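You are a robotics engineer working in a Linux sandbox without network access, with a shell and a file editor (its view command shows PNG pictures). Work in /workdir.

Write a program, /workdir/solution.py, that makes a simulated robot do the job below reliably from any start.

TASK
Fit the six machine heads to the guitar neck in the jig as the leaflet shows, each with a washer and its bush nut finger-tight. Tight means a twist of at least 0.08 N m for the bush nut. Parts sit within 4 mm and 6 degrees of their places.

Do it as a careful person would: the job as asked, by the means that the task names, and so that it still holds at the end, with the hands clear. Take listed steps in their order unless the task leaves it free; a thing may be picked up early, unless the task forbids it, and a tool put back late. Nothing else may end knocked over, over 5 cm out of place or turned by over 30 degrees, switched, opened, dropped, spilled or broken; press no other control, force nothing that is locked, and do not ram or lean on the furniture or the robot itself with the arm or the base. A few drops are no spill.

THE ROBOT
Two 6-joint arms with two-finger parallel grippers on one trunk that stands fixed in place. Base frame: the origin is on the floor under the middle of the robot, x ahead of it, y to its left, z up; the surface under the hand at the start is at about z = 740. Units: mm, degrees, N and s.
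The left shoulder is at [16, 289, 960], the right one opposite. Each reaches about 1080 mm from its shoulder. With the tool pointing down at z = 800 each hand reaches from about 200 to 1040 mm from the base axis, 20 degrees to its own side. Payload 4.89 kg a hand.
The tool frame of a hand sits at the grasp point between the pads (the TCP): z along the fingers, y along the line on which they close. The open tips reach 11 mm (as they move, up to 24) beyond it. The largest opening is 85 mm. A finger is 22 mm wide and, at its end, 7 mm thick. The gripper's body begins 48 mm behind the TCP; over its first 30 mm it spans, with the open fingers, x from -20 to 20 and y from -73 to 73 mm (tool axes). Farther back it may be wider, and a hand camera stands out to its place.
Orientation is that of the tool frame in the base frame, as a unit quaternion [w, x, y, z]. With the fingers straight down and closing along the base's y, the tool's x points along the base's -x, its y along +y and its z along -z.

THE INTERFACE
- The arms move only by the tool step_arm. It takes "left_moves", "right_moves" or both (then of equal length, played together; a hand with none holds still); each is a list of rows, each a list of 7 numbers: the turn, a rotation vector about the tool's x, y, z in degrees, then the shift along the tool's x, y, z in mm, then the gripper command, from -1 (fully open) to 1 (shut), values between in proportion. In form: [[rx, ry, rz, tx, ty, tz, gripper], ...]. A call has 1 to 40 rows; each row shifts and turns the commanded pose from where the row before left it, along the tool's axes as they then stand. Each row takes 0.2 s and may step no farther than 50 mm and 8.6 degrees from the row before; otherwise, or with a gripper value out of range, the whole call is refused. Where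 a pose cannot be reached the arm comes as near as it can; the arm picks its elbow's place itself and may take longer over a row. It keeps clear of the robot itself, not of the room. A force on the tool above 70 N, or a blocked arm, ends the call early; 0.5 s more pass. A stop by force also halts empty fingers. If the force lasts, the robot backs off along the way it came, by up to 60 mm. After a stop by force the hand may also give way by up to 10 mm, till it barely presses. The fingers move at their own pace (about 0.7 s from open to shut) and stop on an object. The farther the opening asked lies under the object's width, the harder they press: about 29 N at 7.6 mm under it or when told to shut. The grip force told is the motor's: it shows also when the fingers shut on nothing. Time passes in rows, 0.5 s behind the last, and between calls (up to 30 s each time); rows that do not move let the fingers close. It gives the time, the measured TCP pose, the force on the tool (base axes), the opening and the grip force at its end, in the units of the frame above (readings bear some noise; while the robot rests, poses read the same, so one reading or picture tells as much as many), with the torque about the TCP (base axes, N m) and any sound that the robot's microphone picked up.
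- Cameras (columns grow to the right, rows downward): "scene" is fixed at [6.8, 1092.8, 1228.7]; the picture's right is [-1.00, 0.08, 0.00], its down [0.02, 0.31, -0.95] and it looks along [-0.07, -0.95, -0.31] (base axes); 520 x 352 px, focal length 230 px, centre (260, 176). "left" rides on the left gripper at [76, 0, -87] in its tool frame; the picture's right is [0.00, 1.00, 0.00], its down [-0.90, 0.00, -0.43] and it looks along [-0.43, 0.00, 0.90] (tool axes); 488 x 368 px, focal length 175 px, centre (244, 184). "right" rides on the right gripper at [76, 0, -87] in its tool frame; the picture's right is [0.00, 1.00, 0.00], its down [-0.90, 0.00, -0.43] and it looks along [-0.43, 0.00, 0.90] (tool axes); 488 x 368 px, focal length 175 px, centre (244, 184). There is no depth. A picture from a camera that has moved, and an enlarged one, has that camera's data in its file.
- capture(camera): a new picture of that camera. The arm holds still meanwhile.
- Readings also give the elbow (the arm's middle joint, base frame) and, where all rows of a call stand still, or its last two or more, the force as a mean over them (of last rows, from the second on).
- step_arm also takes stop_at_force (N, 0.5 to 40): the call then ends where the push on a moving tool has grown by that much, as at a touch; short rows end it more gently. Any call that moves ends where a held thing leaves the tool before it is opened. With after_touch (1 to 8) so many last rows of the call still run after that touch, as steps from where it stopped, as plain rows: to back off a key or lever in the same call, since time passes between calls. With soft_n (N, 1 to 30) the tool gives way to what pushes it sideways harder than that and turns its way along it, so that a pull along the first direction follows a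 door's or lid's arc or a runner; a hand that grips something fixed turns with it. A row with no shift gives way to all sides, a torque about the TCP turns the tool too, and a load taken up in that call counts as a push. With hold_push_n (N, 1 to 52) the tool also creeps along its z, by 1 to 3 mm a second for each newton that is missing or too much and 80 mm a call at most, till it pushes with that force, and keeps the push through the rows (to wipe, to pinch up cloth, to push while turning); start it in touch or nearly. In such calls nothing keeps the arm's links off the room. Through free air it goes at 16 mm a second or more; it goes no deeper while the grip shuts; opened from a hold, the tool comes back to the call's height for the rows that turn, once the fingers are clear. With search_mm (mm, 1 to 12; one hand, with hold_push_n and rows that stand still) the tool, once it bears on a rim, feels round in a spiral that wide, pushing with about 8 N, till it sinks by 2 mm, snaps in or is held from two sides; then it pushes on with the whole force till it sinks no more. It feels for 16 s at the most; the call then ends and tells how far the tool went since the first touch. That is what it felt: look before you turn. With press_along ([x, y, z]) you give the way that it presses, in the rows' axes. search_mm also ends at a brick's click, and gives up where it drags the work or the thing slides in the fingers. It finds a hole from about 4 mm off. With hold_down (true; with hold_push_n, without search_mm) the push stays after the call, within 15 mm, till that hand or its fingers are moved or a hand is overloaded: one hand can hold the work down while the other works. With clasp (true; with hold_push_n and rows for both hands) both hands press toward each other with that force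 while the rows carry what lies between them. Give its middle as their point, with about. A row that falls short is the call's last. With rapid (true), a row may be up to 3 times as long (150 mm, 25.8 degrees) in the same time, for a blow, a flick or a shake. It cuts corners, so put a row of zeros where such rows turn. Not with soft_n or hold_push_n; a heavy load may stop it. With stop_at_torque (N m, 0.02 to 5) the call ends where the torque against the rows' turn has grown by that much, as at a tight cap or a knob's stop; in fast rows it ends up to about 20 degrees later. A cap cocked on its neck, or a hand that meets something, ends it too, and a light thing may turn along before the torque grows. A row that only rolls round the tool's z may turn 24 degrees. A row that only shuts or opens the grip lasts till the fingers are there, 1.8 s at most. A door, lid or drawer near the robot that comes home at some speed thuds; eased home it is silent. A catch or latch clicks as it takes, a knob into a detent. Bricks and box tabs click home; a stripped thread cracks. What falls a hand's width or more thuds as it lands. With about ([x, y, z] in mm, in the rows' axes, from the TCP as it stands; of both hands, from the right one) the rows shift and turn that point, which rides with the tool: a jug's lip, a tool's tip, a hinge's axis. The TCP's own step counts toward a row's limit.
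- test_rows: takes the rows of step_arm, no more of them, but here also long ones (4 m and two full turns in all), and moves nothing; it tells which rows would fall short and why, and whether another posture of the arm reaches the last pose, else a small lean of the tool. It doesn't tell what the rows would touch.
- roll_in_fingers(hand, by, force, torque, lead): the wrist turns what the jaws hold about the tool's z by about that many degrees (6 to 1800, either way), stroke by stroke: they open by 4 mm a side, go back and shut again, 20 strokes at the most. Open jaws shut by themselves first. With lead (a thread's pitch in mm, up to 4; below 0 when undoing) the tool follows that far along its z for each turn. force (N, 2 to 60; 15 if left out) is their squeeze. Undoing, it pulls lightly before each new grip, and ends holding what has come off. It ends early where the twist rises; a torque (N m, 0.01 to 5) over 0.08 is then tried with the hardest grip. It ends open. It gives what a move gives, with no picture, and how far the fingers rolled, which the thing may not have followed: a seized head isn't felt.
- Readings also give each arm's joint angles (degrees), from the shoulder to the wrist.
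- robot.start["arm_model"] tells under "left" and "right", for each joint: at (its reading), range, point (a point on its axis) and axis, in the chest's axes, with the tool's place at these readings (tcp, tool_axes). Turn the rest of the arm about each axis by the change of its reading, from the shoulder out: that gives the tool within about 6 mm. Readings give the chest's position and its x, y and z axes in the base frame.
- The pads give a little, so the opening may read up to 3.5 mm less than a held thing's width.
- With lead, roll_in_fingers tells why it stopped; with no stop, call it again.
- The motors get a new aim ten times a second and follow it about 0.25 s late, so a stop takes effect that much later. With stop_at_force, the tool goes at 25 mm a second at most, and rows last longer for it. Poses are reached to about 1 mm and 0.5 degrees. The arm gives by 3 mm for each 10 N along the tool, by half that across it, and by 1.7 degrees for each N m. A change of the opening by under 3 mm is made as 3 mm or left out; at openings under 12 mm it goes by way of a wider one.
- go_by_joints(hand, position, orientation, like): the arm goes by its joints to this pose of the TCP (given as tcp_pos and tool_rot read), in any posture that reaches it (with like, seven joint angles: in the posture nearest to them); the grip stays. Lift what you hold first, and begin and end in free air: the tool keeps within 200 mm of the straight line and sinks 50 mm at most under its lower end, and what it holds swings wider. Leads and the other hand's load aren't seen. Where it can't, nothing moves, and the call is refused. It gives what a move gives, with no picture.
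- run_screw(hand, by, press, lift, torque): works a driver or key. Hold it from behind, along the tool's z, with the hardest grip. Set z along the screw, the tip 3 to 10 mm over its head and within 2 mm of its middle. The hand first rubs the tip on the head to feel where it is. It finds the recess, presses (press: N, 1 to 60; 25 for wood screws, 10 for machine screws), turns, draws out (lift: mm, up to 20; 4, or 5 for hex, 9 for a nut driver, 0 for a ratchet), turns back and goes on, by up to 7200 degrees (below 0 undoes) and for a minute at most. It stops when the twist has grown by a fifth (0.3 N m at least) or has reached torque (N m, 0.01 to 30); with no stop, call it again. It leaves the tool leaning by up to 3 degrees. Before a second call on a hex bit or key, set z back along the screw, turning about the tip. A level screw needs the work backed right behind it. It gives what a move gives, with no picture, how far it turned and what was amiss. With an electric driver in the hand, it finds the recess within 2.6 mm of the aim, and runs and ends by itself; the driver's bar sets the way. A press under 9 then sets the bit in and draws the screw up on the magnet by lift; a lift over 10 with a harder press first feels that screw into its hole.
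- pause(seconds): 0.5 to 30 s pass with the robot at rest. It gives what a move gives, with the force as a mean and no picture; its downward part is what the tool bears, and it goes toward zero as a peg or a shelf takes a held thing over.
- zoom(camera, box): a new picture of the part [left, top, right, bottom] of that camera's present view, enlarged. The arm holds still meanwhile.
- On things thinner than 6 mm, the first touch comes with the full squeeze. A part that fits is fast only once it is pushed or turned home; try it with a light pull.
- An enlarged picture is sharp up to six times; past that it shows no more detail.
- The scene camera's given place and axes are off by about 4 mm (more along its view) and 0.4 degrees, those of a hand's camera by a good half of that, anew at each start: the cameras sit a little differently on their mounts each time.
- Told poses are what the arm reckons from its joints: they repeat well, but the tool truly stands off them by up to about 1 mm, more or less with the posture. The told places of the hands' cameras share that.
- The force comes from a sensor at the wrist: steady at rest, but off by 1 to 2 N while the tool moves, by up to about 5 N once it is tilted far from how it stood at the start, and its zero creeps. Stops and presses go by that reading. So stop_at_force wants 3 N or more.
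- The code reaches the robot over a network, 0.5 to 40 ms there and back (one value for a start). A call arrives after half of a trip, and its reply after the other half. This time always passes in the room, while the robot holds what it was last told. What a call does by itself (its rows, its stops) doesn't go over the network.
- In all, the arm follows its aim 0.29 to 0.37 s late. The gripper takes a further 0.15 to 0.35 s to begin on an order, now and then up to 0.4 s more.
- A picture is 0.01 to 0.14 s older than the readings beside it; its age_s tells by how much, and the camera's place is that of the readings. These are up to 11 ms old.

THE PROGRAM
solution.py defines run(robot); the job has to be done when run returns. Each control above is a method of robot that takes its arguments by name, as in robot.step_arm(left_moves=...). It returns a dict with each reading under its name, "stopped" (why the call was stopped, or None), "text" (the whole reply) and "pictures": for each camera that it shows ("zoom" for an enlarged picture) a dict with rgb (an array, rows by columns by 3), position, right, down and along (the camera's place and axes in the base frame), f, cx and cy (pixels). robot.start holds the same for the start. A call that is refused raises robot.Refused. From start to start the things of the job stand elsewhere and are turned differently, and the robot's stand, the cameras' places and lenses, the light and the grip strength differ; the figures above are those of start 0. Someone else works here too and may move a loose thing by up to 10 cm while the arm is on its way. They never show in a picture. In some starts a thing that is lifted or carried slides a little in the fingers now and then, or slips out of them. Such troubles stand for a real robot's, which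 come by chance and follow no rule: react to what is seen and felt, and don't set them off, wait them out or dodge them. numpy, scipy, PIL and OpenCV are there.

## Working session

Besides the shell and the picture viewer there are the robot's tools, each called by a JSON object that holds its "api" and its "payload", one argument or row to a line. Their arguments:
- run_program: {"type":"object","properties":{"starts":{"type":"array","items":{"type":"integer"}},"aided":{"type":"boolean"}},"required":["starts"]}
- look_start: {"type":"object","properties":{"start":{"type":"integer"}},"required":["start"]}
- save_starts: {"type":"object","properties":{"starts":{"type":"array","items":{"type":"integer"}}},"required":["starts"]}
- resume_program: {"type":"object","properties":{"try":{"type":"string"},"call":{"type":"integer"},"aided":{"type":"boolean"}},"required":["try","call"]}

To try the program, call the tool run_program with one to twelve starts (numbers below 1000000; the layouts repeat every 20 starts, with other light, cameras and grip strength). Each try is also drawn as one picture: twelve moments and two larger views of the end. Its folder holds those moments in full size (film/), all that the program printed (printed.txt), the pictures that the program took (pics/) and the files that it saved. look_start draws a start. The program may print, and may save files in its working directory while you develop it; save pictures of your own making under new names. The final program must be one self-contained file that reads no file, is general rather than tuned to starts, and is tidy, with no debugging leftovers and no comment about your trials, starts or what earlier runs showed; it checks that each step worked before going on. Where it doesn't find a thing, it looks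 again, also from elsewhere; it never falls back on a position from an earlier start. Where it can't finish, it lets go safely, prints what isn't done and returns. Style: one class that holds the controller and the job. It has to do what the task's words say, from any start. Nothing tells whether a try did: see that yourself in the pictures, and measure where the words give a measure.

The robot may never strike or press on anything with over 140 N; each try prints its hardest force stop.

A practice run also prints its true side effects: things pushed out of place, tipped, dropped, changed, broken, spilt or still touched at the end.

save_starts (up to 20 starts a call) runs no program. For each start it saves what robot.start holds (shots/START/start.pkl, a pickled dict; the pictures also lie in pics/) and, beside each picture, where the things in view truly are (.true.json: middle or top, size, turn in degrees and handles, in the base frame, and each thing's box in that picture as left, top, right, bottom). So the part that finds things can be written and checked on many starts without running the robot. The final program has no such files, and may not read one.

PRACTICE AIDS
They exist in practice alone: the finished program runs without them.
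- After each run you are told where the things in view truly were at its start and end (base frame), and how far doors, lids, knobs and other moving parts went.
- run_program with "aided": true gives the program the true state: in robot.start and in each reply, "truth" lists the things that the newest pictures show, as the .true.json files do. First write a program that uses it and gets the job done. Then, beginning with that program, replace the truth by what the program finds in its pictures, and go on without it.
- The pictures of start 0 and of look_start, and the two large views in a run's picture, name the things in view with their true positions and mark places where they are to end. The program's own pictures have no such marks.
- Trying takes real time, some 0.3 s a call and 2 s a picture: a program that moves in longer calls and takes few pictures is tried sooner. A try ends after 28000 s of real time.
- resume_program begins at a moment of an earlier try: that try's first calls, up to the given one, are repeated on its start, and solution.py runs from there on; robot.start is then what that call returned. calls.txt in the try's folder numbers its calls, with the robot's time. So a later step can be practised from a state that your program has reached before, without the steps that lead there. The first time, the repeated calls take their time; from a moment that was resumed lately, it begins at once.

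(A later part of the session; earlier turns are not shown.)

```bash
cd /workdir && sed -n 420,760p src/n_class.py
```

```text
        NOTE("fingerboard", (seen - self.jig).round(1), np.abs(seen - neck).max(), met)
        if met < 0.6:
            raise Mishap("the fingerboard is not where it was expected")
        return seen

    def carried(self, pose, before):
        """Where a part is that has ridden with the hand since the tool stood at before."""
        tip, axes = self.tool()
        swing = axes @ before[1].T
        angles = Rotation.from_matrix(swing @ turn(*pose[3:])).as_euler("ZYX", degrees=True)
        return np.r_[tip + swing @ (pose[:3] - before[0]), angles]

    def pick_neck(self, neck):
        """Grips the neck at its balance point. Its pose."""
        self.arm.opening = 66.0
        self.travel(placed(neck, BALANCE) + [0, 0, 10], neck[3] + 90, self.clear + 10, rest=3)
        neck = self.see_fingerboard(neck)
        grasp = placed(neck, BALANCE) - [0, 0, 23]
        self.move((grasp + [0, 0, 25], neck[3] + 90), (grasp, neck[3] + 90), pace=12, rest=0)
        self.align(np.zeros(3), grasp)
        if not 42 < self.grip(0.0) < 52:
            raise Mishap("the neck was not gripped")
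        return neck

    def steer_neck(self, neck, rise):
        """Holds the neck over its place, rise above it, true to what the hand can do. Its pose."""
        for _ in range(6):
            lean = abs(BALANCE[1] * np.radians(neck[5]))
            miss = placed(self.jig, BALANCE + [0, 0, FACE + rise + lean]) - placed(neck, BALANCE)
            swing = wrap(self.jig[3] - neck[3])
            if np.abs(miss[:2]).max() < 0.65 and abs(miss[2]) < 2 and abs(swing) < 0.27:
                break
            before = self.tool()
            self.shift(miss.round(), round(swing * 2) / 2, pace=15, rest=4)
            neck = self.see_fingerboard(self.carried(neck, before))
        return neck

    def seat_neck(self, neck):
        """Lifts the neck and lowers it over the posts. True if it then lies in its place."""
        on_posts = np.linalg.norm(neck[:2] - self.jig[:2]) < 3 and neck[2] < self.jig[2] + FACE + 10
        neck = self.pick_neck(neck)
        before = self.tool()
        self.shift([0, 0, 12 if on_posts else 40], pace=6, rest=3)
        neck = self.see_fingerboard(self.carried(neck, before))
        if not on_posts:
            neck = self.steer_neck(neck, 36)
            before = self.tool()
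            self.shift([0, 0, -22], pace=3, rest=3)
            neck = self.see_fingerboard(self.carried(neck, before))
        self.steer_neck(neck, 13)
        self.press(24, 9)
        self.grip(66.0)
        self.shift([0, 0, 32], rest=3)
        neck = self.see_fingerboard(np.r_[placed(self.jig, (0, 0, FACE)), self.jig[3:]])
        heel = placed(neck, HEEL) - placed(self.jig, HEEL + [0, 0, FACE])
        return abs(neck[2] - self.jig[2] - FACE - 1) < 2 and abs(heel[2] - 0.5) < 2.5

    def fit_neck(self):
        for _ in range(4):
            neck = self.find_neck()
            ends = (placed(neck, BALANCE), placed(self.jig, BALANCE))
            self.use(min(self.left, self.right, key=lambda arm: max(self.distance(arm, end) for end in ends)))
            if self.attempt(self.seat_neck, neck):
                return
        raise RuntimeError("the neck is not seated")

    # Step 4: the washers. The left hand reaches all posts and the whole peg board.

    def post(self, index):
        return placed(self.jig, GRID[index] + [0, 0, HEAD_HEIGHT])

    def survey_posts(self):
        view = self.look_down(self.jig[:3] + [0, 0, HEAD_HEIGHT], self.clear + 15, 135)
        found = [post_top(view, self.post(index), 2) for index in range(6)]
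        NOTE("posts", [(top - self.post(i))[:2] for i, (top, _) in enumerate(found)], np.array([score for _, score in found]))
        if min(score for _, score in found) < 0.45:
            raise RuntimeError("a post does not stand through its hole")
        return [top for top, _ in found]

    def survey_rack(self, kind):
        """The peg board's pose. Takes stock of the washers or nuts on it."""
        for x, y in ((-135, -10), (-120, -150), (-120, 130)):
            spot = placed(self.jig, (x, y, RACK_HEIGHT - JIG_HEIGHT))
            view = self.look_down(spot, spot[2] + 120, 430)
            rack, score = rack_in(view, spot)
            if score > 0.5 and abs(rack[1] - spot[1]) < 80:
                found = [ring for score, ring in rings_in(view, kind, np.r_[rack[:2], self.bench + PEG_HEIGHT], (90, 140), 12)
                         if score > 0.65 and np.linalg.norm((placed(rack, PEGS) - ring)[:, :2], axis=1).min() < 5]
                self.stock = sorted(found, key=lambda ring: ring[1])
                NOTE("rack", rack - self.jig, score, kind.name, len(found))
                return rack
        raise RuntimeError("the peg board was not found")

    def pick_ring(self, kind, ring):
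        """Lifts a washer off its peg, or a nut that stands upright. Where its top is in the hand."""
        self.arm.opening = kind.width + 8
        self.travel(ring + [0, 0, 10], 0)
        view = self.look(ring, 70)
        ring, met = best_place(view, kind.outline, rings_in(view, kind, ring, (22, 22), 1)[0][1], (1, 1, 0), 0.3, kind.yaws)
        if met < 0.75:
            raise Mishap(f"the {kind.name} has been moved")
        grasp, yaw = ring[:3] - [0, 0, kind.bite], ring[3]
        if not self.move((grasp + [0, 0, 8], yaw), (grasp, yaw), pace=6, rest=0, stop_at_force=8):
            raise Mishap("the fingers met something")
        self.align(np.zeros(3), grasp)
        width = self.grip(kind.squeeze)
        point = self.in_hand(ring) * [1, 0, 1]
        self.astray = ring[:3]
        if abs(width - kind.width) > 1.2:
            raise Mishap(f"the {kind.name} was not gripped")
        self.shift([0, 0, 12], pace=4)
        return point

    def next_ring(self, kind, bare):
        """The top of the next washer or nut on the pegs, or None if a fallen one has to be fetched first."""
        if not self.stock:
            self.survey_rack(kind)
        if self.stock and (self.astray is None or len(self.stock) >= len(bare)):
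            return self.stock.pop(0)
        return None

    def bring(self, kind, point, top):
        """Carries a washer or nut to just above a post's top. Where it then is in the hand."""
        above = top + [0, 0, kind.height + 3]
        self.travel(above - DOWN @ point, 0, pace=CARRY)
        view = self.look(self.in_base(point), 50)
        seen, score = best_place(view, kind.outline, self.in_base(point), (5, 0.5, 0), 0.3, [self.yaw()])
        NOTE("held", self.in_hand(seen) - point, score, self.reading("gripper_width"))
        if not self.holding():
            raise Mishap(f"the {kind.name} has slipped")
        if abs(self.in_hand(seen)[0] - point[0]) > 0.7:
            point = self.in_hand(seen) * [1, 0, 1]
        self.align(point, above)
        self.trim(point, above)
        return point

    def inspect(self, index):
        """From straight above: a post's top, and the offset of its washer or None if none lies there."""
        view = self.look_down(self.post(index), self.clear, 50)
        top, top_score = post_top(view, self.post(index), 2)
        level = np.r_[top[:2], self.jig[2] + FACE + WASHER.height]
        washer, score = best_place(view, circle(7.5), level, (2.4, 2.4, 0), 0.3)
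        NOTE("inspect", index, (washer[:3] - level)[:2], score)
        return top, washer[:3] - level if score > 0.6 else None

    def sweep(self, top):
        """With the fingertips round a post and down on the face, brushes its washer to the middle."""
        spot = np.r_[top[:2], self.jig[2] + FACE + 0.7]
        self.align(np.zeros(3), spot, within=0.8)
        self.trim(np.zeros(3), spot)
        self.shift([0, 0, round(self.jig[2] + FACE - 0.5 - self.tool()[0][2])])
        self.grip(13.0)
        self.grip(20.0)

    def centre_washer(self, index, within=0.65):
        """Sweeps a washer until a nut's sleeve will pass through it. The post's top."""
        for _ in range(4):
            top, offset = self.inspect(index)
            if offset is None:
                raise Mishap("no washer lies round the post")
            if np.linalg.norm(offset) < within:
                break
            across = np.degrees(np.arctan2(offset[1], offset[0])) + 90
            self.arm.opening = 20.0
            self.travel(np.r_[top[:2], self.jig[2] + FACE + 1], wrap(across, 180), pace=25, rest=0)
            self.sweep(top)
            within = max(within, 0.65)
        return top

    def place_washer(self, bare, tops):
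        """Puts a washer over one of the bare posts. That post, or None if no washer was taken."""
        ring = self.next_ring(WASHER, bare)
        index = bare[-1 if ring is None else 0]
        if ring is None:
            point = self.recover(WASHER, bare)
            if point is None:
                return None
            self.hook(point, tops[index])
        else:
            self.bring(WASHER, self.pick_ring(WASHER, ring), tops[index])
            self.shift([0, 0, self.jig[2] + FACE + 0.7 - self.tool()[0][2]], pace=3, stop_at_force=4)
            self.grip(20.0)
            self.sweep(tops[index])
        return index

    def fit_washers(self):
        """The posts at the headstock's end come last, as only they can take a washer that is held by its faces."""
        self.use(self.left)
        bare, tops = [2, 5, 1, 4, 0, 3], self.survey_posts()
        for _ in range(13):
            served = self.attempt(self.place_washer, bare, tops)
            for index in bare[:] if served is None else [served]:
                if self.inspect(index)[1] is not None:
                    bare.remove(index)
                    self.astray = None
            if not bare:
                return
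        raise RuntimeError(f"{len(bare)} washers are not on their posts")

    # Step 5: the bush nuts.

    def place_nut(self, index, bare):
        """Slides a nut down a post and lets it go at the start of the thread. True if one was taken."""
        top = self.centre_washer(index)
        ring = self.next_ring(NUT, bare)
        point = self.recover(NUT, bare) if ring is None else self.pick_ring(NUT, ring)
        if point is None:
            return False
        point = self.bring(NUT, point, top)
        self.press(17, 3)
        for _ in range(2):
            if self.in_base(point)[2] > top[2] + 5:
                self.step([STILL], hold_push_n=4, search_mm=2)
                NOTE("searched", self.in_base(point) - top)
        if self.in_base(point)[2] > top[2] + 5:
            raise Mishap("the nut does not go over its post")
        self.grip(17.0)
        return True

    def see_nut(self, index):
        """From beside a post: the place and yaw of its nut's top face, and how plainly it is seen."""
        if np.linalg.norm(self.tool()[0] - self.post(index)) > 15:
            self.arm.opening = 20.0
            self.travel(self.post(index) + [0, 0, 3], 0)
        view = self.look(self.post(index) - [0, 0, 6], 50)
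        top = post_top(view, self.post(index), 2)[0]
        nut, met = best_place(view, NUT.outline, top - [0, 0, 5], (0, 0, 4), 0.3, NUT.yaws)
        NOTE("nut", index, nut[2] - self.jig[2], met)
        return nut, met

    def roll(self, angle, opening, **options):
        """Sets the opening, then turns the hand about its own axis; a positive angle screws in."""
        self.arm.opening = opening
        turned = np.linspace(0, angle, int(np.ceil(abs(angle) / 23.5)) + 1).round(1)
        return self.step([STILL] + [[0, 0, part, 0, 0, 0] for part in np.diff(turned)], **options)

    def straddle(self, nut):
        """Puts the open fingers beside a nut's flats, with the wrist wound back. The stroke that this leaves."""
        spot = np.r_[nut[:2], self.jig[2] + FACE + 2.7]
        heading = self.heading(spot)
        wound = WRIST - (heading + WRIST - nut[3]) % 60
        self.arm.opening = 17.0
        self.move((spot, self.yaw()), pace=15, rest=0)
        self.roll(wrap(self.yaw() - heading) - wound, 17.0)
        self.align(np.zeros(3), spot)
        self.trim(np.zeros(3), spot)
        return (wound + WRIST) // 60 * 60

    def run_down(self, angle, stroke):
        """Spins the nut in by about that angle. False if it stuck before."""
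        spot = self.tool()[0]; LOG = []
        while angle > 0:
            self.align(np.zeros(3), spot, within=0.9)
            part = min(stroke, np.ceil(angle / 60) * 60)
            if not self.roll(part, 8.0, stop_at_torque=0.1):
                NOTE("stuck", angle, self.yaw(), self.reading("torque"))
                self.grip(17.0)
                return False
            angle -= part; LOG.append(self.tool()[0][2] - spot[2])
            self.roll(-part if angle > 0 else min(0, stroke - part - 170), 17.0); LOG.append(self.tool()[0][2] - spot[2])
        NOTE("strokes", spot[2] - self.jig[2], np.round(LOG, 1), self.tool()[0] - spot)
        return True

    def tighten(self):
        """True if the nut took the twist."""
        self.reply = self.robot.roll_in_fingers(hand=self.arm.name, by=720, force=15, torque=TWIST, lead=PITCH)
        self.arm.opening = 18.0
        return "torque asked" in (self.reply["stopped"] or "")

    def screw(self, index):
        """Screws a nut down onto its washer. True once it is there and tight."""
        stuck = tight = swept = False
        for _ in range(8):
            nut, met = self.see_nut(index)
            if met < 0.35:
                raise Mishap("no nut is seen on the post")
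            rise = nut[2] - self.jig[2] - SEATED
            if tight and rise < 0.8:
                return True
            if (stuck or tight) and rise >= 0.8:
                self.straddle(nut)
                self.roll(120, 17.0)
                self.roll(-120, 0.0)
                self.grip(17.0)
            if (stuck or tight) and rise >= 0.8 or rise > THREAD + 0.3 and not swept:
                self.centre_washer(index, within=0.0)
                stuck, tight, swept = False, False, True
                continue
            stroke = self.straddle(nut)
            stuck = not self.run_down(rise / PITCH * 360 - 150, stroke)
            tight = not stuck and self.tighten()
        return False

    def fit_nuts(self):
        bare, self.stock, self.astray = list(range(6)), [], None
        for _ in range(13):
            started = self.attempt(self.place_nut, bare[0], bare)
            for index in bare[:1] if started else bare[:]:
                if not started and self.see_nut(index)[1] < 0.55:
                    continue
                if any(self.attempt(self.screw, index) for _ in range(3)):
                    bare.remove(index)
                    self.astray = None
                elif self.see_nut(index)[1] > 0.55:
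                    raise RuntimeError("a bush nut does not screw home")
            if not bare:
                return
        raise RuntimeError(f"{len(bare)} bush nuts are not on their posts")

    # A washer or nut that has slipped from the fingers.

    def sight(self, kind, spot, rise, half):
        """The washers or nuts round spot, seen from three sides, each with its score."""
        views = []
        for offset in ((0, -65, 0), (0, 65, 0), (-75, 0, 0)):
            self.hover(spot + offset, self.clear + rise, 0, 0)
            views.append(self.look(spot, 2.8 * half[1]))
        return sightings(views, LIKENESS[kind.name], spot, half, 0.3 * half[0], 0.25 + half[0] / 250)

    def find_stray(self, kind, spots, bare):
        """A map of the ground, and the middle of a part that is on no peg or post; None if there is none."""
        self.arm.opening = OPENING
        rack = self.survey_rack(kind)
        pegs, served = placed(rack, PEGS), placed(self.jig, np.delete(GRID, bare, axis=0))
        ground = ground_map(self.jig, rack, [*self.stock, *served, *(pegs[6:] if kind is WASHER else [])])

        def at_home(point):
            return np.linalg.norm((np.vstack([pegs, served]) - point)[:, :2], axis=1).min() < 4

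        def likely(seen, least):
            """A faint sighting counts only in the open, where no other edges can have made it."""
            return [point for score, point in seen if not at_home(point) and score > (least if lookup(
                ground, ground.height, point[:2] + circle(3.5)[:, :2]).max() < point[2] - self.bench else 0.55)]

        for spot in spots:
            seen = self.sight(kind, np.r_[spot[:2], self.bench + 20], 30, (80, 110))
            NOTE("sighted", [(round(float(score), 2), (point - self.jig[:3]).round(1)) for score, point in seen if not at_home(point)][:4])
            for point in likely(seen, 0.4)[:3]:
                close = self.sight(kind, point, 0, (20, 20))
                NOTE("close", [(round(float(score), 2), (point - self.jig[:3]).round(1)) for score, point in close][:3])
                for stray in likely(close, 0.43):
```

```bash
cd /workdir && sed -n 760,1060p src/n_class.py
```

```text
                for stray in likely(close, 0.43):
                    self.astray = stray
                    return ground, stray
        return None

    def lower(self, place, yaw, opening, depth):
        """Lowers the fingertips toward place, and up to depth beyond it. True if they touched something."""
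        self.arm.opening = opening
        self.travel(place + [0, 0, 14], self.heading(place) + wrap(yaw - self.heading(place), 180), rest=0)
        self.align(np.zeros(3), place + [0, 0, 14])
        return self.press(14 + depth, 4)

    def drag(self, top, by, offset, yaw, force, slack=4):
        """Presses the shut fingertips on a thing's top and draws it along."""
        if not self.lower(top + offset, yaw, 0.0, slack) or self.tool()[0][2] > top[2] + slack:
            NOTE("touch", self.tool()[0] - top - offset)
            raise Mishap("the fingers did not land at the height expected")
        self.step([STILL], hold_push_n=force)
        self.shift(by, pace=5, hold_push_n=force)
        self.shift([0, 0, 8], pace=4)

    def widen_gap(self, ground, stray, least):
        """Draws the peg board back if it stands less than least from the jig, level with a fallen part. True if it did."""
        along = within(ground.rack, stray)[1]
        gap = -JIG_EDGE - within(self.jig, placed(ground.rack, (RACK_HALF[0], along, 0)))[0]
        if gap >= least:
            return False
        lanes = [placed(ground.rack, (0, y, 0)) for y in range(-84, 85, 42)]
        spot = min((lane for lane in lanes if np.linalg.norm(lane - stray) > 21), key=lambda lane: np.linalg.norm(lane - stray))
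        self.drag(spot, (gap - least - 8) * way(self.jig[3]), np.zeros(3), ground.rack[3] + 90, 10)
        return True

    def tip_board(self, ground, washer):
        """Lifts the peg board and tilts it, so that a washer slides off between the pegs onto the open bench."""
        rack, (across, along) = ground.rack, within(ground.rack, washer)
        downhill = way_off_board(across, along)
        middle = placed(rack, (0, 0 if abs(along) > 30 else along - np.copysign(30, along), -RACK_HEIGHT))
        if self.widen_gap(ground, middle + 40 * way(rack[3]), 22):
            return
        if not self.lower(middle, rack[3] + 90, 70.0, 12) or self.tool()[0][2] > middle[2] - 5:
            raise Mishap("the fingers did not get down beside the peg board")
        self.shift([0, 0, 3])
        if abs(self.grip(0.0) - 2 * RACK_HALF[0]) > 4:
            raise Mishap("the peg board was not gripped")
        brink = placed(rack, (0, RACK_HALF[1], -RACK_HEIGHT) if downhill == 90 else
                       (RACK_HALF[0] * way(downhill)[0], along, -RACK_HEIGHT))
        spot = open_bench(ground, -142 - 22 * way(downhill)[0], 35)
        point, axes = self.in_hand(brink), self.tool()[1]

        def tilted(lean):
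            return turn(self.jig[3] + downhill, lean) @ turn(-rack[3] - downhill) @ axes

        NOTE("tipping", downhill, across, along, self.reading("gripper_width"))
        self.poise(point, brink + [0, 0, 28], axes, pace=6)
        self.poise(point, spot + [0, 0, 28], tilted(0))
        self.astray = spot
        for lean in (24, 28, 31, 34, 38, 45):
            self.poise(point, spot + [0, 0, 7], tilted(lean), pace=6)
        self.poise(point, spot + [0, 0, 28], tilted(0))
        self.poise(point, brink + [0, 0, 28], axes)
        self.poise(point, brink + [0, 0, 4], axes, pace=6)
        self.press(8, 4)
        self.grip(70.0)

    def see_flat(self, guess, reach):
        """From straight above: the middle of a flat washer's top, or None."""
        view = self.look_down(guess, self.clear, 40 + 3 * reach)
        washer, met = best_place(view, WASHER.outline, guess, (reach, reach, 0), 0.4)
        NOTE("flat", washer[:3] - self.jig[:3], washer[:3] - guess, met)
        if met < 0.55:
            return None
        self.astray = washer[:3]
        return washer[:3]

    def slide(self, level, washer, by, offset, yaw):
        """Draws a flat washer along. The middle of its top, or None if it is no longer seen on that level."""
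        NOTE("slide", by, offset, yaw)
        self.drag(washer, by, offset, yaw, 10 if level else 18)
        return self.see_flat(washer + 0.85 * by, 4 + 0.2 * np.linalg.norm(by))

    def slide_out(self, ground, level, washer, edge, yaw):
        """Draws a washer along its level until it juts 5 mm over an edge that faces yaw. The middle of its top."""
        for _ in range(20):
            beyond, aside = within(np.r_[edge, yaw], washer)
            short = 5 - WASHER.radii[1] - beyond
            if short > 20 or abs(aside) > (4 if level else 10):
                washer = self.slide(level, washer, *next_slide(ground, level, washer, (edge - 16 * way(yaw))[None]))
            elif short > 0.7:
                by = (short - 2 if short > 6 else short + 0.5) * way(yaw) - (aside if level else 0) * way(yaw + 90)
                washer = self.slide(level, washer, by, np.zeros(3), yaw)
            else:
                return washer
            if washer is None:
                break
        raise Mishap("the washer could not be slid to an edge")

    def slide_off(self, ground, level, washer):
        """Draws a washer over the edge of its level."""
        for _ in range(5):
            washer = self.slide(level, washer, *next_slide(ground, level, washer, landings(ground, level)))
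            if washer is None or lookup(ground, ground.floor, washer) < level:
                return

    def feel_edge(self, place, yaw):
        """Where the shut fingers meet an edge that faces yaw near place."""
        self.arm.opening = 0.0
        self.travel(place + 19 * way(yaw) - [0, 0, 4], wrap(yaw, 180))
        if self.shift(-16 * way(yaw), pace=0.7, stop_at_force=3):
            raise Mishap("the edge was not felt")
        self.step([STILL] * 2)
        edge = place + (within(np.r_[place, yaw], self.tool()[0])[0] - 11) * way(yaw)
        self.shift(4 * way(yaw))
        return edge

    def front_spot(self, ground, near):
        """The nearest free place along the bench's front edge that the lying hand reaches."""
        self.travel(np.r_[near[:2], self.clear], 0)
        for y in sorted(range(50, 251, 25), key=lambda y: abs(y - near[1])):
            spot = placed(self.jig, (FRONT, y - self.jig[1], -JIG_HEIGHT))
            if under_fingers(ground, spot + [16, 0, 0], 0, margin=8) > 0:
                continue
            rows = self.rows_through([(spot + [-30, 0, 60], DOWN)] + [
                (spot + [-30, aside, rise], lying(AT_FRONT)) for aside, rise in ((0, 60), (15, 0), (-15, 0))])
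            reply = self.robot.test_rows(**{self.arm.name + "_moves": [[*map(float, row), 0.7] for row in rows]})
            if "short" not in reply["text"]:
                return spot
        raise RuntimeError("the bench's edge is out of reach")

    def take_by_faces(self, ground, level, washer):
        """Slides a washer part way over the headstock's end or the bench's edge and takes it there. Its place in the hand."""
        if level:
            spot, yaw, wrist, point = placed(self.jig, (0, NOSE, FACE)), self.jig[3] + 90, AT_NOSE, np.array([0, 0, 3.8])
        else:
            spot, yaw, wrist, point = self.front_spot(ground, washer), self.jig[3] + 180, AT_FRONT, np.array([-15.0, 0, -2.5])
        edge = self.feel_edge(spot, yaw)
        NOTE("edge", edge - self.jig[:3])
        washer = self.slide_out(ground, level, washer, edge, yaw)
        goal, axes = washer - 0.8 * way(wrist) + [0, 0, 1.3], lying(wrist)
        self.arm.opening = 13.0
        self.travel(goal + 25 * way(yaw) + [0, 0, 60], 0, rest=0)
        self.poise(point, goal + 12 * way(yaw) + [0, 0, 50], axes)
        self.poise(point, goal + 12 * way(yaw), axes)
        self.align(point, goal + 12 * way(yaw))
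        if self.poise(point, goal, axes, pace=2, stop_at_force=4):
            self.align(point, goal)
        NOTE("faces", self.in_base(point) - goal, self.reading("ft_force"))
        point = self.in_hand(goal) * [1, 0, 1]
        self.grip(0.0)
        self.astray = washer
        NOTE("pinched", self.reading("gripper_width"), self.reading("gripper_force"), self.reading("ft_force"))
        self.shift([0, 0, 8], pace=2)
        NOTE("lifted", self.reading("gripper_width"), self.reading("gripper_force"))
        if not self.holding():
            raise Mishap("the washer was not gripped")
        return point

    def hook(self, point, top):
        """Hangs a washer that is held by its faces over a post at the headstock's end, and presses it flat."""
        axes = lying(AT_NOSE, 65)
        self.shift([0, 0, top[2] + 40 - self.in_base(point)[2]], pace=CARRY)
        if self.tool()[1][1, 2] > 0:
            self.straighten()
        self.poise(point, top + [0, 0, 40], axes)
        self.poise(point, top + [0, 0, 4], axes, pace=8)
        for offset in [np.zeros(3), *(1.6 * way(yaw) for yaw in (90, 270, 0, 180, 45, 135, 225, 315)), np.zeros(3)]:
            self.shift([0, 0, top[2] + 4 - self.in_base(point)[2]])
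            self.align(point, top + offset + [0, 0, 4])
            self.press(8.5, 5, pace=1)
            NOTE("hook", self.in_base(point) - top, self.reading("ft_force"))
            if self.in_base(point)[2] < top[2] - 2.7:
                break
        self.astray = top
        self.grip(6.0)
        away = self.tool()[0] - self.in_base(point) - 5 * axes[:, 2]
        self.shift(away * [1, 1, 0] * 10 / np.linalg.norm(away) + [0, 0, 1], pace=3)
        self.straighten()
        self.press_flat(top)

    def press_flat(self, top):
        """Pushes down a washer that may hang aslant on a post."""
        self.arm.opening = 9.5
        self.travel(top + [0, 0, 3], 0)
        self.align(np.zeros(3), top + [0, 0, 3])
        self.press(18, 6)

    def shift_stray(self, place, yaw, spot, swing=0.0):
        """Grips a part however it lies, and sets it down at spot, turned by swing."""
        if self.lower(place, yaw, 18.0, 0):
            self.shift([0, 0, 1])
        NOTE("stray reached", self.tool()[0] - place)
        if self.grip(0.0) < 0.5:
            raise Mishap("the fingers closed on nothing")
        NOTE("stray gripped", self.reading("gripper_width"))
        self.shift([0, 0, 12], pace=4)
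        self.travel(spot + [0, 0, 14], self.yaw() + swing, pace=CARRY, rest=0)
        self.press(18, 3)
        self.grip(self.reading("gripper_width") + 6)
        self.astray = spot

    def roll_over(self, nut):
        """Takes a nut by its head with a corner of the leaning pads, and sets it down turned by most of a right angle."""
        corner = np.array([-11.0, 0, 0])
        spot = nut[:3] + [0.5, 0, 0]
        self.arm.opening = 20.0
        self.travel(spot + [0, 0, 40], 0, rest=0)
        self.poise(corner, spot + [0, 0, 25], turn(0, 62) @ DOWN)
        self.poise(corner, spot + [0, 0, 4], turn(0, 62) @ DOWN)
        self.align(corner, spot + [0, 0, 4])
        self.press(7, 3, pace=0.7)
        self.shift([0, 0, 1])
        width = self.grip(0.0)
        NOTE("roll", self.in_base(corner) - spot, width)
        self.poise(corner, spot + [0, 0, 25], turn(0, 62) @ DOWN)
        self.poise(corner, spot + [0, 0, 14], turn(0, -15) @ DOWN)
        self.press(16, 3)
        NOTE("rolled", self.in_base(corner) - spot, self.reading("gripper_width"))
        self.grip(width + 6)
        self.straighten()

    def take_nut(self, spot):
        """Stands up a nut that lies on the open bench, and takes it. Where its top is in the hand."""
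        for _ in range(10):
            self.arm.opening = OPENING
            view = self.look_down(spot, spot[2] + 30, 110, ahead=40)
            flat = from_above(view, spot + [0, 0, 5], (35, 35), 0.4)
            likeness = nut_likeness(flat.rgb, 0.4)
            if likeness.max() < 0.4:
                raise Mishap("the nut was lost from sight")
            guess = spot + np.r_[np.array(np.unravel_index(likeness.argmax(), likeness.shape)) * 0.4 - 35, 0]
            fits = {rest: best_place(view, outline, guess, (4, 4, 0), 0.4, yaws) for rest, (outline, yaws) in RESTS.items()}
            rest = max(fits, key=lambda rest: fits[rest][1])
            nut = fits[rest][0]
            NOTE("rest", rest, nut - self.jig, [round(fit[1], 2) for fit in fits.values()])
            self.astray = nut[:3]
            if rest == "upright":
                return self.pick_ring(NUT, nut[:3] + [0, 0, NUT.height])
            swing = -wrap(nut[3], 360 if rest == "on its side" else 60)
            if abs(swing) < 12 and np.linalg.norm(nut[:3] - spot) < 25:
                self.roll_over(nut)
            else:
                self.shift_stray(nut[:3] + [0, 0, 1], nut[3], spot, swing)
        raise Mishap("the nut does not stand up")

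    def recover(self, kind, bare):
        """Looks for a fallen part and takes it up. Where it is in the hand, or None if it was not taken."""
        everywhere = placed(self.jig, [(x, y, 0) for y in (0, -180, 180) for x in (-125, -15, 80)])
        for _ in range(7):
            last = everywhere[0] if self.astray is None else self.astray
            found = self.find_stray(kind, [last, *sorted(everywhere, key=lambda spot: np.linalg.norm(spot - last))], bare)
            if found is None and not self.stock:
                raise RuntimeError(f"no loose {kind.name} was found")
            if found is None:
                self.astray = None
                return None
            ground, stray = found
            level = level_under(ground, stray)
            NOTE("STRAY", kind.name, stray - self.jig[:3], level)
            across, along = within(ground.rack, stray)
            between = across > RACK_HALF[0] - 2 and abs(along) < RACK_HALF[1] + 10 and within(self.jig, stray)[0] < 12 - JIG_EDGE
            if between and self.widen_gap(ground, stray, 30):
                continue
            for index in bare:
                if np.linalg.norm((stray - self.post(index))[:2]) < 3:
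                    return self.press_flat(self.post(index))
            top = np.r_[stray[:2], self.bench + level + WASHER.height]
            top = self.see_flat(top, 3) if kind is WASHER and stray[2] < top[2] + 2 else None
            grasp = free_grasp(ground, level, stray)
            if top is not None and level in (0, JIG_HEIGHT + FACE):
                return self.take_by_faces(ground, level, top)
            if kind is WASHER and level == RACK_HEIGHT and (top is not None or grasp is None):
                self.tip_board(ground, stray)
            elif top is not None:
                self.slide_off(ground, level, top)
            elif grasp is None:
                self.drag(stray, *way_out(ground, level, stray, max(kind.height, 4)), 4, slack=9)
            else:
                spot = open_bench(ground, -115, 45)
                self.shift_stray(*grasp, spot + (grasp[0] - stray) * [1, 1, 0])
                if kind is NUT:
                    return self.take_nut(spot)
                self.shift(14 * self.tool()[1][:, 1], pace=3)
        raise Mishap(f"the fallen {kind.name} could not be taken up")

    # The whole job.

    def work(self):
        steps = [("finding the jig", self.set_up), ("the machine heads", self.fit_heads), ("the neck", self.fit_neck),
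                 ("the washers", self.fit_washers), ("the bush nuts", self.fit_nuts)]
        try:
            while steps:
                steps[0][1]()
                self.save(steps[0][1].__name__)
                steps.pop(0)
            print("All six machine heads are fitted and their bush nuts are tight.")
        except (RuntimeError, Mishap, self.robot.Refused) as trouble:
            print(f"Stopped: {trouble}. Not done: {', '.join(name for name, _ in steps)}.")
            self.let_go()
        self.park()
```

View /workdir/runs/061_start36/film.png

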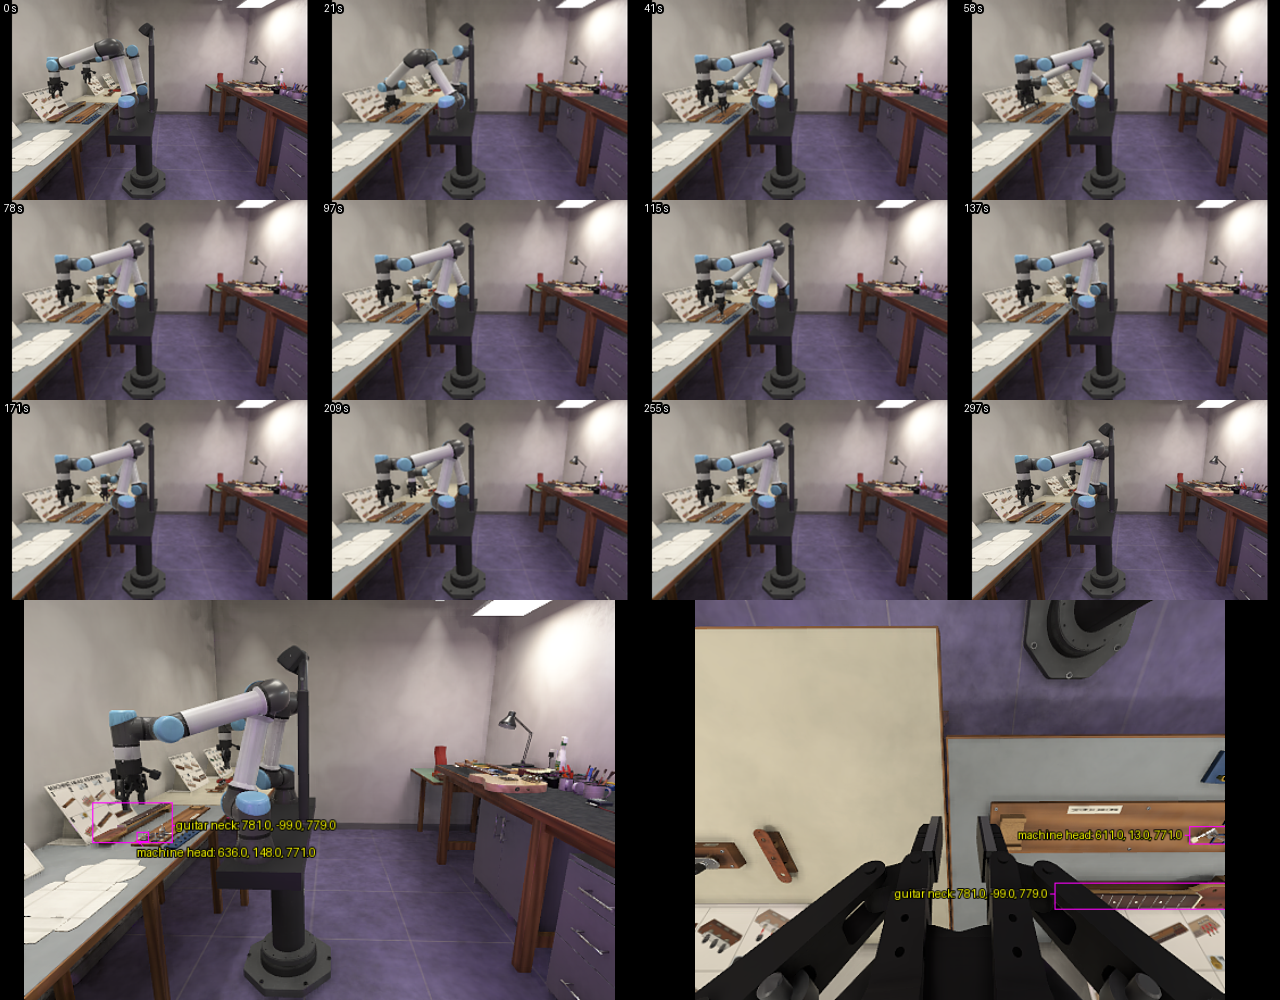

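```bash
cd /workdir && cat src/b_heads.py && cat runs/061_start36/log.txt | cut -c1-220 && ls runs/061_start36 | head -80
```

```text
def creaminess(rgb):
    red, green, blue = np.moveaxis(rgb, -1, 0)
    return (red + green - 2 * blue) / (red + green + 2 * blue + 20)


def key_pattern(x, y):
    edge = (np.abs(x / 6.7) ** 3 + np.abs(y / 9.0) ** 3) ** (1 / 3)
    return np.where(edge < 1.5, edge < 1, np.nan)


def edge_field(flat, blur=1.0):
    """Each cell's edge direction as a complex number of twice its angle; near 1 in size on a clear edge."""
    flat = np.log(np.maximum(flat, 0) + 20)
    gx, gy = (np.nan_to_num(blur * ndimage.gaussian_filter(flat, (blur, blur, 0), order)) for order in ((1, 0, 0), (0, 1, 0)))
    return ((gx + 1j * gy) ** 2).mean(-1) / ((gx ** 2 + gy ** 2).mean(-1) + 0.02 ** 2)


def body_evidence(view, pose):
    """How plainly the picture shows the sides of a head's shaft and body."""
    step = max(0.5, 0.6 * np.linalg.norm(view.place - pose[:3]) / view.f)
    x, y = np.mgrid[-30:18:step, -20:20:step]
    along = edge_field(sample(view, view.rgb, placed(pose, np.stack([x, y, np.full_like(x, KEY[2])], -1)))).real
    shaft = [-along[(np.abs(x + 17.5) < 4.5) & (np.abs(y - side) < 1.5)].mean() for side in (3.3, 8.7)]
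    sides = [-along[(np.abs(x) < 7) & (np.abs(y - side) < 2)].mean() for side in (-12, 12)]
    ends = [along[(np.abs(y + 4) < 5) & (np.abs(x - end) < 2)].mean() for end in (-10, 10)]
    return float(np.mean(shaft + shaft + sides + ends))


def heads_in(view, middle, half, count):
    """Poses of the upright machine heads on the level surface round middle."""
    level = np.r_[middle[:2], middle[2] + KEY[2]]
    step = max(0.7, (view.place[2] - level[2]) / view.f)
    rgb, cells = plan(view, cv2.GaussianBlur(view.rgb, (0, 0), 0.8), level, half, step)
    cream = creaminess(rgb)
    bright = rgb[..., 1] / np.nanmedian(rgb[..., 1])
    likeness = np.clip(cream + 0.1 * (bright - 1), 0, 0.1) * np.clip((0.24 - cream) / 0.1, 0, 1)
    found = []
    for score, key in best_matches(likeness, cells, key_pattern, (14, 14), range(0, 180, 15), count):
        if score < 0.5:
            break
        pose, met = fit_key(view, np.r_[key[:3] - turn(key[3]) @ KEY, key[3:]], (2.5, 1.5, 1.0), FLAT)
        if met < 0.6:
            continue
        ways = [np.r_[placed(pose, KEY) - turn(yaw) @ KEY, yaw, 0, 0]
                for yaw in pose[3] + np.r_[-12:13:4, 168:193:4]]
        evidence = [body_evidence(view, way) for way in ways]
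        if score + max(evidence) > 1.12 and max(evidence) > 0.28:
            found.append(ways[np.argmax(evidence)])
    return found


def fit_key(view, pose, reaches, pull):
    """Fits a head by its key, turning about the key's middle."""
    outline = KEY_OUTLINE - [*KEY[:2], 0, 0, KEY[2], KEY[2]]
    key, met = fit(view, view.rgb[..., 1], outline, np.r_[placed(pose, KEY), pose[3:]], reaches, pull)
    return np.r_[placed(key, -KEY), key[3:]], met
[5.5 #3] jig 0.75 [600. 106. 752.   0.   0.   0.]
[27.4 #15] mount [ -0.1   -0.99  -5.67  -0.04  -0.11   0.05 596.77 106.32 751.4    0.07   0.    -0.  ] 0.07
[35.6 #18] jig 0.74 [596. 108. 752.   0.   0.   0.]
[58.3 #30] mount [  0.32   1.45   0.51  -0.07  -0.06   0.22 597.81 106.68 752.5   -0.     0.     0.  ] 0.1
[59.2 #31] STATE set_up
[72.0 #40] STOP step_arm stopped in row 6 (right hand): the held thing left the tool; the commanded pose is now the measured one
[73.6 #40] MISHAP seat_head stopped in row 6 (right hand): the held thing left the tool; the commanded pose is now the measured one [-137.59 -345.16   63.4 ] 0.0
[85.3 #47] in hand [-0.39 -0.47  0.   -0.16 -0.    0.  ] 1.0
[91.0 #53] check [-0.49 -0.01 -0.  ] -0.36 1.0 [ 0.2   0.05 38.  ]
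[100.8 #59] in hand [-0.13 -0.45  0.   -0.58 -0.    0.  ] 1.0
[105.8 #64] check [-0.27 -0.43 -0.  ] -0.52 1.0 [ 0.45 -0.35 38.  ]
[114.8 #70] in hand [-0.12 -0.4   0.   -0.27 -0.    0.  ] 1.0
[121.4 #77] check [-0.57  0.24 -0.  ] -0.38 1.0 [ 0.2   0.25 38.  ]
[128.8 #82] STOP step_arm stopped in row 7 (right hand): the held thing left the tool; the commanded pose is now the measured one
[130.7 #82] MISHAP seat_head stopped in row 7 (right hand): the held thing left the tool; the commanded pose is now the measured one [ -83.84 -450.2    63.3 ] 0.0
[157.6 #95] in hand [ 0.08  0.35 -0.   -6.18  0.    0.  ] 1.0
[162.4 #100] check [-0.43  0.28 -0.  ] -0.3 1.0 [ 0.25  0.4  38.  ]
[173.9 #105] STOP step_arm stopped in row 35 (right hand): the held thing left the tool; the commanded pose is now the measured one
[181.5 #105] MISHAP seat_head stopped in row 35 (right hand): the held thing left the tool; the commanded pose is now the measured one [ 16.04 -38.92  62.7 ] 0.0
[195.0 #112] in hand [ 0.06  0.32 -0.   -5.25 -0.    0.  ] 1.0
[202.3 #118] check [-0.57 -0.17 -0.  ] -0.4 1.0 [ 0.2  -0.05 38.  ]
calls.txt
film
film.png
log.txt
pics
printed.txt
solution.py
state_set_up.pkl
v003_find_jig.pkl
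v007_calibrate.pkl
v009_calibrate.pkl
v011_calibrate.pkl
v013_calibrate.pkl
v015_calibrate.pkl
v018_find_jig.pkl
v022_calibrate.pkl
v024_calibrate.pkl
v026_calibrate.pkl
v028_calibrate.pkl
v030_calibrate.pkl
v033_survey_heads.pkl
v035_survey_heads.pkl
v037_pick_head.pkl
v043_pick_head.pkl
v047_seat_head.pkl
v053_seat_head.pkl
v055_pick_head.pkl
v059_seat_head.pkl
v064_seat_head.pkl
v066_pick_head.pkl
v070_seat_head.pkl
v077_seat_head.pkl
v079_pick_head.pkl
v085_pick_head.pkl
v087_survey_heads.pkl
v089_survey_heads.pkl
v091_pick_head.pkl
v095_seat_head.pkl
v100_seat_head.pkl
v102_pick_head.pkl
v108_pick_head.pkl
v112_seat_head.pkl
v118_seat_head.pkl
v120_survey_heads.pkl
v122_pick_head.pkl
v124_survey_heads.pkl
v126_pick_head.pkl
v128_survey_heads.pkl
v130_pick_head.pkl
v132_survey_heads.pkl
v134_pick_head.pkl
v136_survey_heads.pkl
v138_survey_heads.pkl
v140_survey_heads.pkl
v142_survey_heads.pkl
v144_pick_head.pkl
v146_survey_heads.pkl
v148_pick_head.pkl
v150_survey_heads.pkl
v152_pick_head.pkl
```

```bash
cd /workdir && cat src/a_core.py
```

```text
"""Fits six machine heads to a guitar neck in its jig, in the leaflet's order:
heads into the nests, the neck over their posts, the washers, the bush nuts.

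Lengths are mm and angles degrees. A part's pose is [x, y, z, yaw, pitch, roll].
"""
from types import SimpleNamespace

import cv2
import numpy as np
from scipy import ndimage
from scipy.spatial.transform import Rotation

# The hand.
DOWN = np.diag([-1.0, 1.0, -1.0])
CAMERA_PLACE = np.array([75.7, 0.0, -86.3])
CAMERA_AXES = np.array([[0.0, -0.9028, -0.43], [1.0, 0.0, 0.0], [0.0, -0.43, 0.9028]])
TIP = 24.4                  # the nearly shut fingertips, beyond the TCP
FINGER = ((11, 6.5, 0), (7.5, 12.5, 5.5), (14, 22, 33))     # half width, thickness and height of its pad, back and joint
OPENING = 85.0
STILL = [0.0] * 6
CARRY = 15.0                # a row's length with a washer or nut in the fingers
REACH = 885.0               # from an arm's upright axis, with the fingers down near the bench
WRIST = 162.0               # the wrist's turn either way

# The jig, from the middle of its nests; the neck's holes lie on the same grid.
BENCH = 740.0
JIG_HEIGHT = 12.0
GRID = np.array([[x, y, 0.0] for x in (26.0, -26.0) for y in (43.0, 0.0, -43.0)])

# A machine head, from the foot of its post's axis.
HEAD_HEIGHT = 38.0
KEY = np.array([-29.85, 6.0, 6.5])


def turn(yaw, pitch=0.0, roll=0.0):
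    return Rotation.from_euler("ZYX", [yaw, pitch, roll], degrees=True).as_matrix()


def wrap(angle, period=360.0):
    return (angle + period / 2) % period - period / 2


def placed(pose, points):
    """Points of a part, in the base frame."""
    return np.asarray(points, float) @ turn(*pose[3:6]).T + pose[:3]


def solve(residual, start, pull, scales):
    """Robust least squares; pull holds each unknown toward its starting value."""
    x = np.array(start, float)
    hold = np.asarray(pull, float) ** 2 + 1e-6
    for scale in scales:
        r = residual(x)
        slope = np.column_stack([(residual(x + 1e-3 * e) - r) / 1e-3 for e in np.eye(len(x))])
        weighted = slope.T / (1 + (r / scale) ** 2) ** 2
        x -= np.linalg.solve(weighted @ slope + np.diag(hold), weighted @ r + hold * (x - start))
    return x


# Pictures. A view has rgb, its camera's place and axes, f and the principal point.

def remounted(view, mount):
    """The view with its camera shifted and turned by the mount's error."""
    tilt = Rotation.from_rotvec(mount[3:], degrees=True).as_matrix()
    return SimpleNamespace(**{**vars(view), "place": view.told_place + view.told_axes @ mount[:3],
                              "axes": view.told_axes @ tilt})


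def project(view, points):
    q = (np.asarray(points, float) - view.place) @ view.axes
    return view.f * q[..., :2] / np.maximum(q[..., 2:], 1.0) + view.centre


def rays(view, pixels):
    q = (pixels - view.centre) / view.f
    return np.column_stack([q, np.ones(len(q))]) @ view.axes.T


def sample(view, image, points):
    """The image's values where it shows these points; NaN beyond its border."""
    uv = project(view, points).astype(np.float32)
    if uv.ndim == 2:
        return sample(view, image, np.asarray(points)[None])[0]
    return cv2.remap(image, uv[..., 0], uv[..., 1], cv2.INTER_LINEAR, borderValue=[np.nan] * 4)


def plan(view, image, middle, half, step):
    """The image as a map of the level plane through middle, and each cell's point."""
    xs, ys = (middle[i] + np.arange(-half[i], half[i], step) for i in (0, 1))
    cells = np.stack([*np.meshgrid(xs, ys, indexing="ij"), np.full((len(xs), len(ys)), middle[2])], -1)
    return sample(view, image, cells), cells


def best_matches(image, cells, pattern, half, yaws, count=1, apart=20.0):
    """Where a map looks most like pattern(x, y), which is NaN where it doesn't matter."""
    step = cells[1, 0, 0] - cells[0, 0, 0]
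    known = np.isfinite(image)
    if not known.any():
        return []
    image = np.where(known, image, np.median(image[known])).astype(np.float32)
    top, top_yaw = np.full(image.shape, -1.0), np.zeros(image.shape)
    n = np.ceil(np.array(half) / step).astype(int)
    gx, gy = np.mgrid[-n[0]:n[0] + 1, -n[1]:n[1] + 1] * step
    floor = (0.15 * image.std()) ** 2
    for yaw in yaws:
        c, s = np.cos(np.radians(yaw)), np.sin(np.radians(yaw))
        shape = pattern(c * gx + s * gy, c * gy - s * gx)
        used = np.isfinite(shape)
        shape = np.where(used, (shape - np.nanmean(shape)) / np.nanstd(shape), 0.0)
        mean, square, cross = (cv2.filter2D(a, -1, (k / used.sum()).astype(np.float32))
                               for a, k in ((image, used), (image ** 2, used), (image, shape)))
        score = cross / np.sqrt(np.maximum(square - mean ** 2, 0) + floor + 1e-12)
        top_yaw[score > top] = yaw
        top = np.maximum(top, score)
    top[~known] = -1
    found = []
    for _ in range(count):
        at = np.unravel_index(top.argmax(), top.shape)
        found.append((top[at], np.r_[cells[at], top_yaw[at], 0.0, 0.0]))
        top[np.linalg.norm(cells - cells[at], axis=-1) < apart] = -1
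    return found


# Outlines. A row is [x, y, outward x, outward y, z if that side faces the camera, z if not].

def circle(radius, heights=(0.0, 0.0), count=48, at=(0.0, 0.0), hollow=False):
    a = np.linspace(0, 2 * np.pi, count, endpoint=False)
    out = np.column_stack([np.cos(a), np.sin(a)])
    return np.column_stack([radius * out + at[:2], -out if hollow else out, np.tile(heights, (count, 1))])


def rectangle(half, heights, at=(0.0, 0.0), hollow=False, count=8):
    rows = []
    for nx, ny in ((1, 0), (-1, 0), (0, 1), (0, -1)):
        for t in np.linspace(-0.8, 0.8, count):
            sign = -1 if hollow else 1
            rows.append([at[0] + half[0] * (nx or t), at[1] + half[1] * (ny or t), sign * nx, sign * ny, *heights])
    return np.array(rows)


def rounded(half, radius, at, count=64):
    a = (np.arange(count) + 0.5) * 2 * np.pi / count
    points = np.column_stack([np.cos(a), np.sin(a)]) * half
    core = np.clip(points, radius - np.array(half), np.array(half) - radius)
    out = (points - core) / np.linalg.norm(points - core, axis=1, keepdims=True)
    return np.column_stack([core + radius * out + at[:2], out, np.full((count, 2), at[2])])


def trace(view, image, outline, pose, reach):
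    """Finds, across each outline point, where the image falls most steeply outward."""
    eye = (view.place - pose[:3]) @ turn(*pose[3:])
    facing = ((eye[:2] - outline[:, :2]) * outline[:, 2:4]).sum(1) > 0
    points = np.column_stack([outline[:, :2], np.where(facing, outline[:, 4], outline[:, 5])])
    normals = np.column_stack([outline[:, 2:4], np.zeros(len(outline))])
    step = np.linalg.norm(eye) / view.f / 2
    n = int(reach / step) + 3
    offsets = np.arange(-n, n + 1) * step
    profile = sample(view, image, placed(pose, points[:, None] + offsets[:, None] * normals[:, None]))
    fall = np.nan_to_num(-ndimage.gaussian_filter1d(profile, 1.6, axis=1, order=1, mode="nearest"))
    peak = fall[:, 1:-1].argmax(1) + 1
    before, most, after = (fall[np.arange(len(fall)), peak + i] for i in (-1, 0, 1))
    good = (most >= before) & (most >= after) & (most > max(1e-9, 0.2 * np.percentile(most, 75)))
    shift = offsets[peak] + step * 0.5 * (before - after) / np.minimum(before - 2 * most + after, -1e-12)
    pixels = project(view, placed(pose, points + shift[:, None] * normals))
    return points[good], normals[good], pixels[good]


def gaps(view, edges, pose):
    """How far the traced edges lie outside the outline of a part at this pose."""
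    points, normals, pixels = edges
    axes = turn(*pose[3:6])
    eye, way = (view.place - pose[:3]) @ axes, rays(view, pixels) @ axes
    hits = eye + way * ((points[:, 2] - eye[2]) / way[:, 2])[:, None]
    return ((hits - points) * normals).sum(1)


def fit(view, image, outline, pose, reaches, pull):
    """The pose that lays the outline on the picture's edges, and the share of it that is met."""
    first, pose = np.array(pose, float), np.array(pose, float)
    for reach in reaches:
        edges = trace(view, image, outline, pose, reach)
        if len(edges[0]) < 8:
            return first, 0.0
        pose = solve(lambda p: gaps(view, edges, p), pose, pull, (reach, reach / 2, reach / 4))
    slack = max(0.3, 0.8 * np.linalg.norm(view.place - pose[:3]) / view.f)
    return pose, np.sum(np.abs(gaps(view, edges, pose)) < slack) / len(outline)


def blueness(rgb):
    return (rgb[..., 2] - rgb[..., 0]) / (rgb[..., 2] + rgb[..., 0] + 20)


def nests_pattern(x, y):
    x, y = np.abs(np.abs(x) - 26), np.abs(y - 43 * np.clip(np.round(y / 43), -1, 1))
    edge = np.maximum(x - 14.4, y - 16.4)
    return np.where(edge < 8, (edge < 0) & (edge > -4), np.nan)


NESTS = np.vstack([rectangle((14.4, 16.4), (1, 3), at) for at in GRID]
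                  + [rectangle((10.4, 12.4), (1, 2), at, hollow=True) for at in GRID])
KEY_OUTLINE = rounded((6.75, 9.0), 5.3, KEY)
KEY_OUTLINE = KEY_OUTLINE[(KEY_OUTLINE[:, 2] < 0) | (np.abs(KEY_OUTLINE[:, 1] - KEY[1]) > 3)]
FIXED = 1e3
LEVEL = (0, 0, 0.05, 0, FIXED, FIXED)
FLAT = (0, 0, FIXED, 0, FIXED, FIXED)
```

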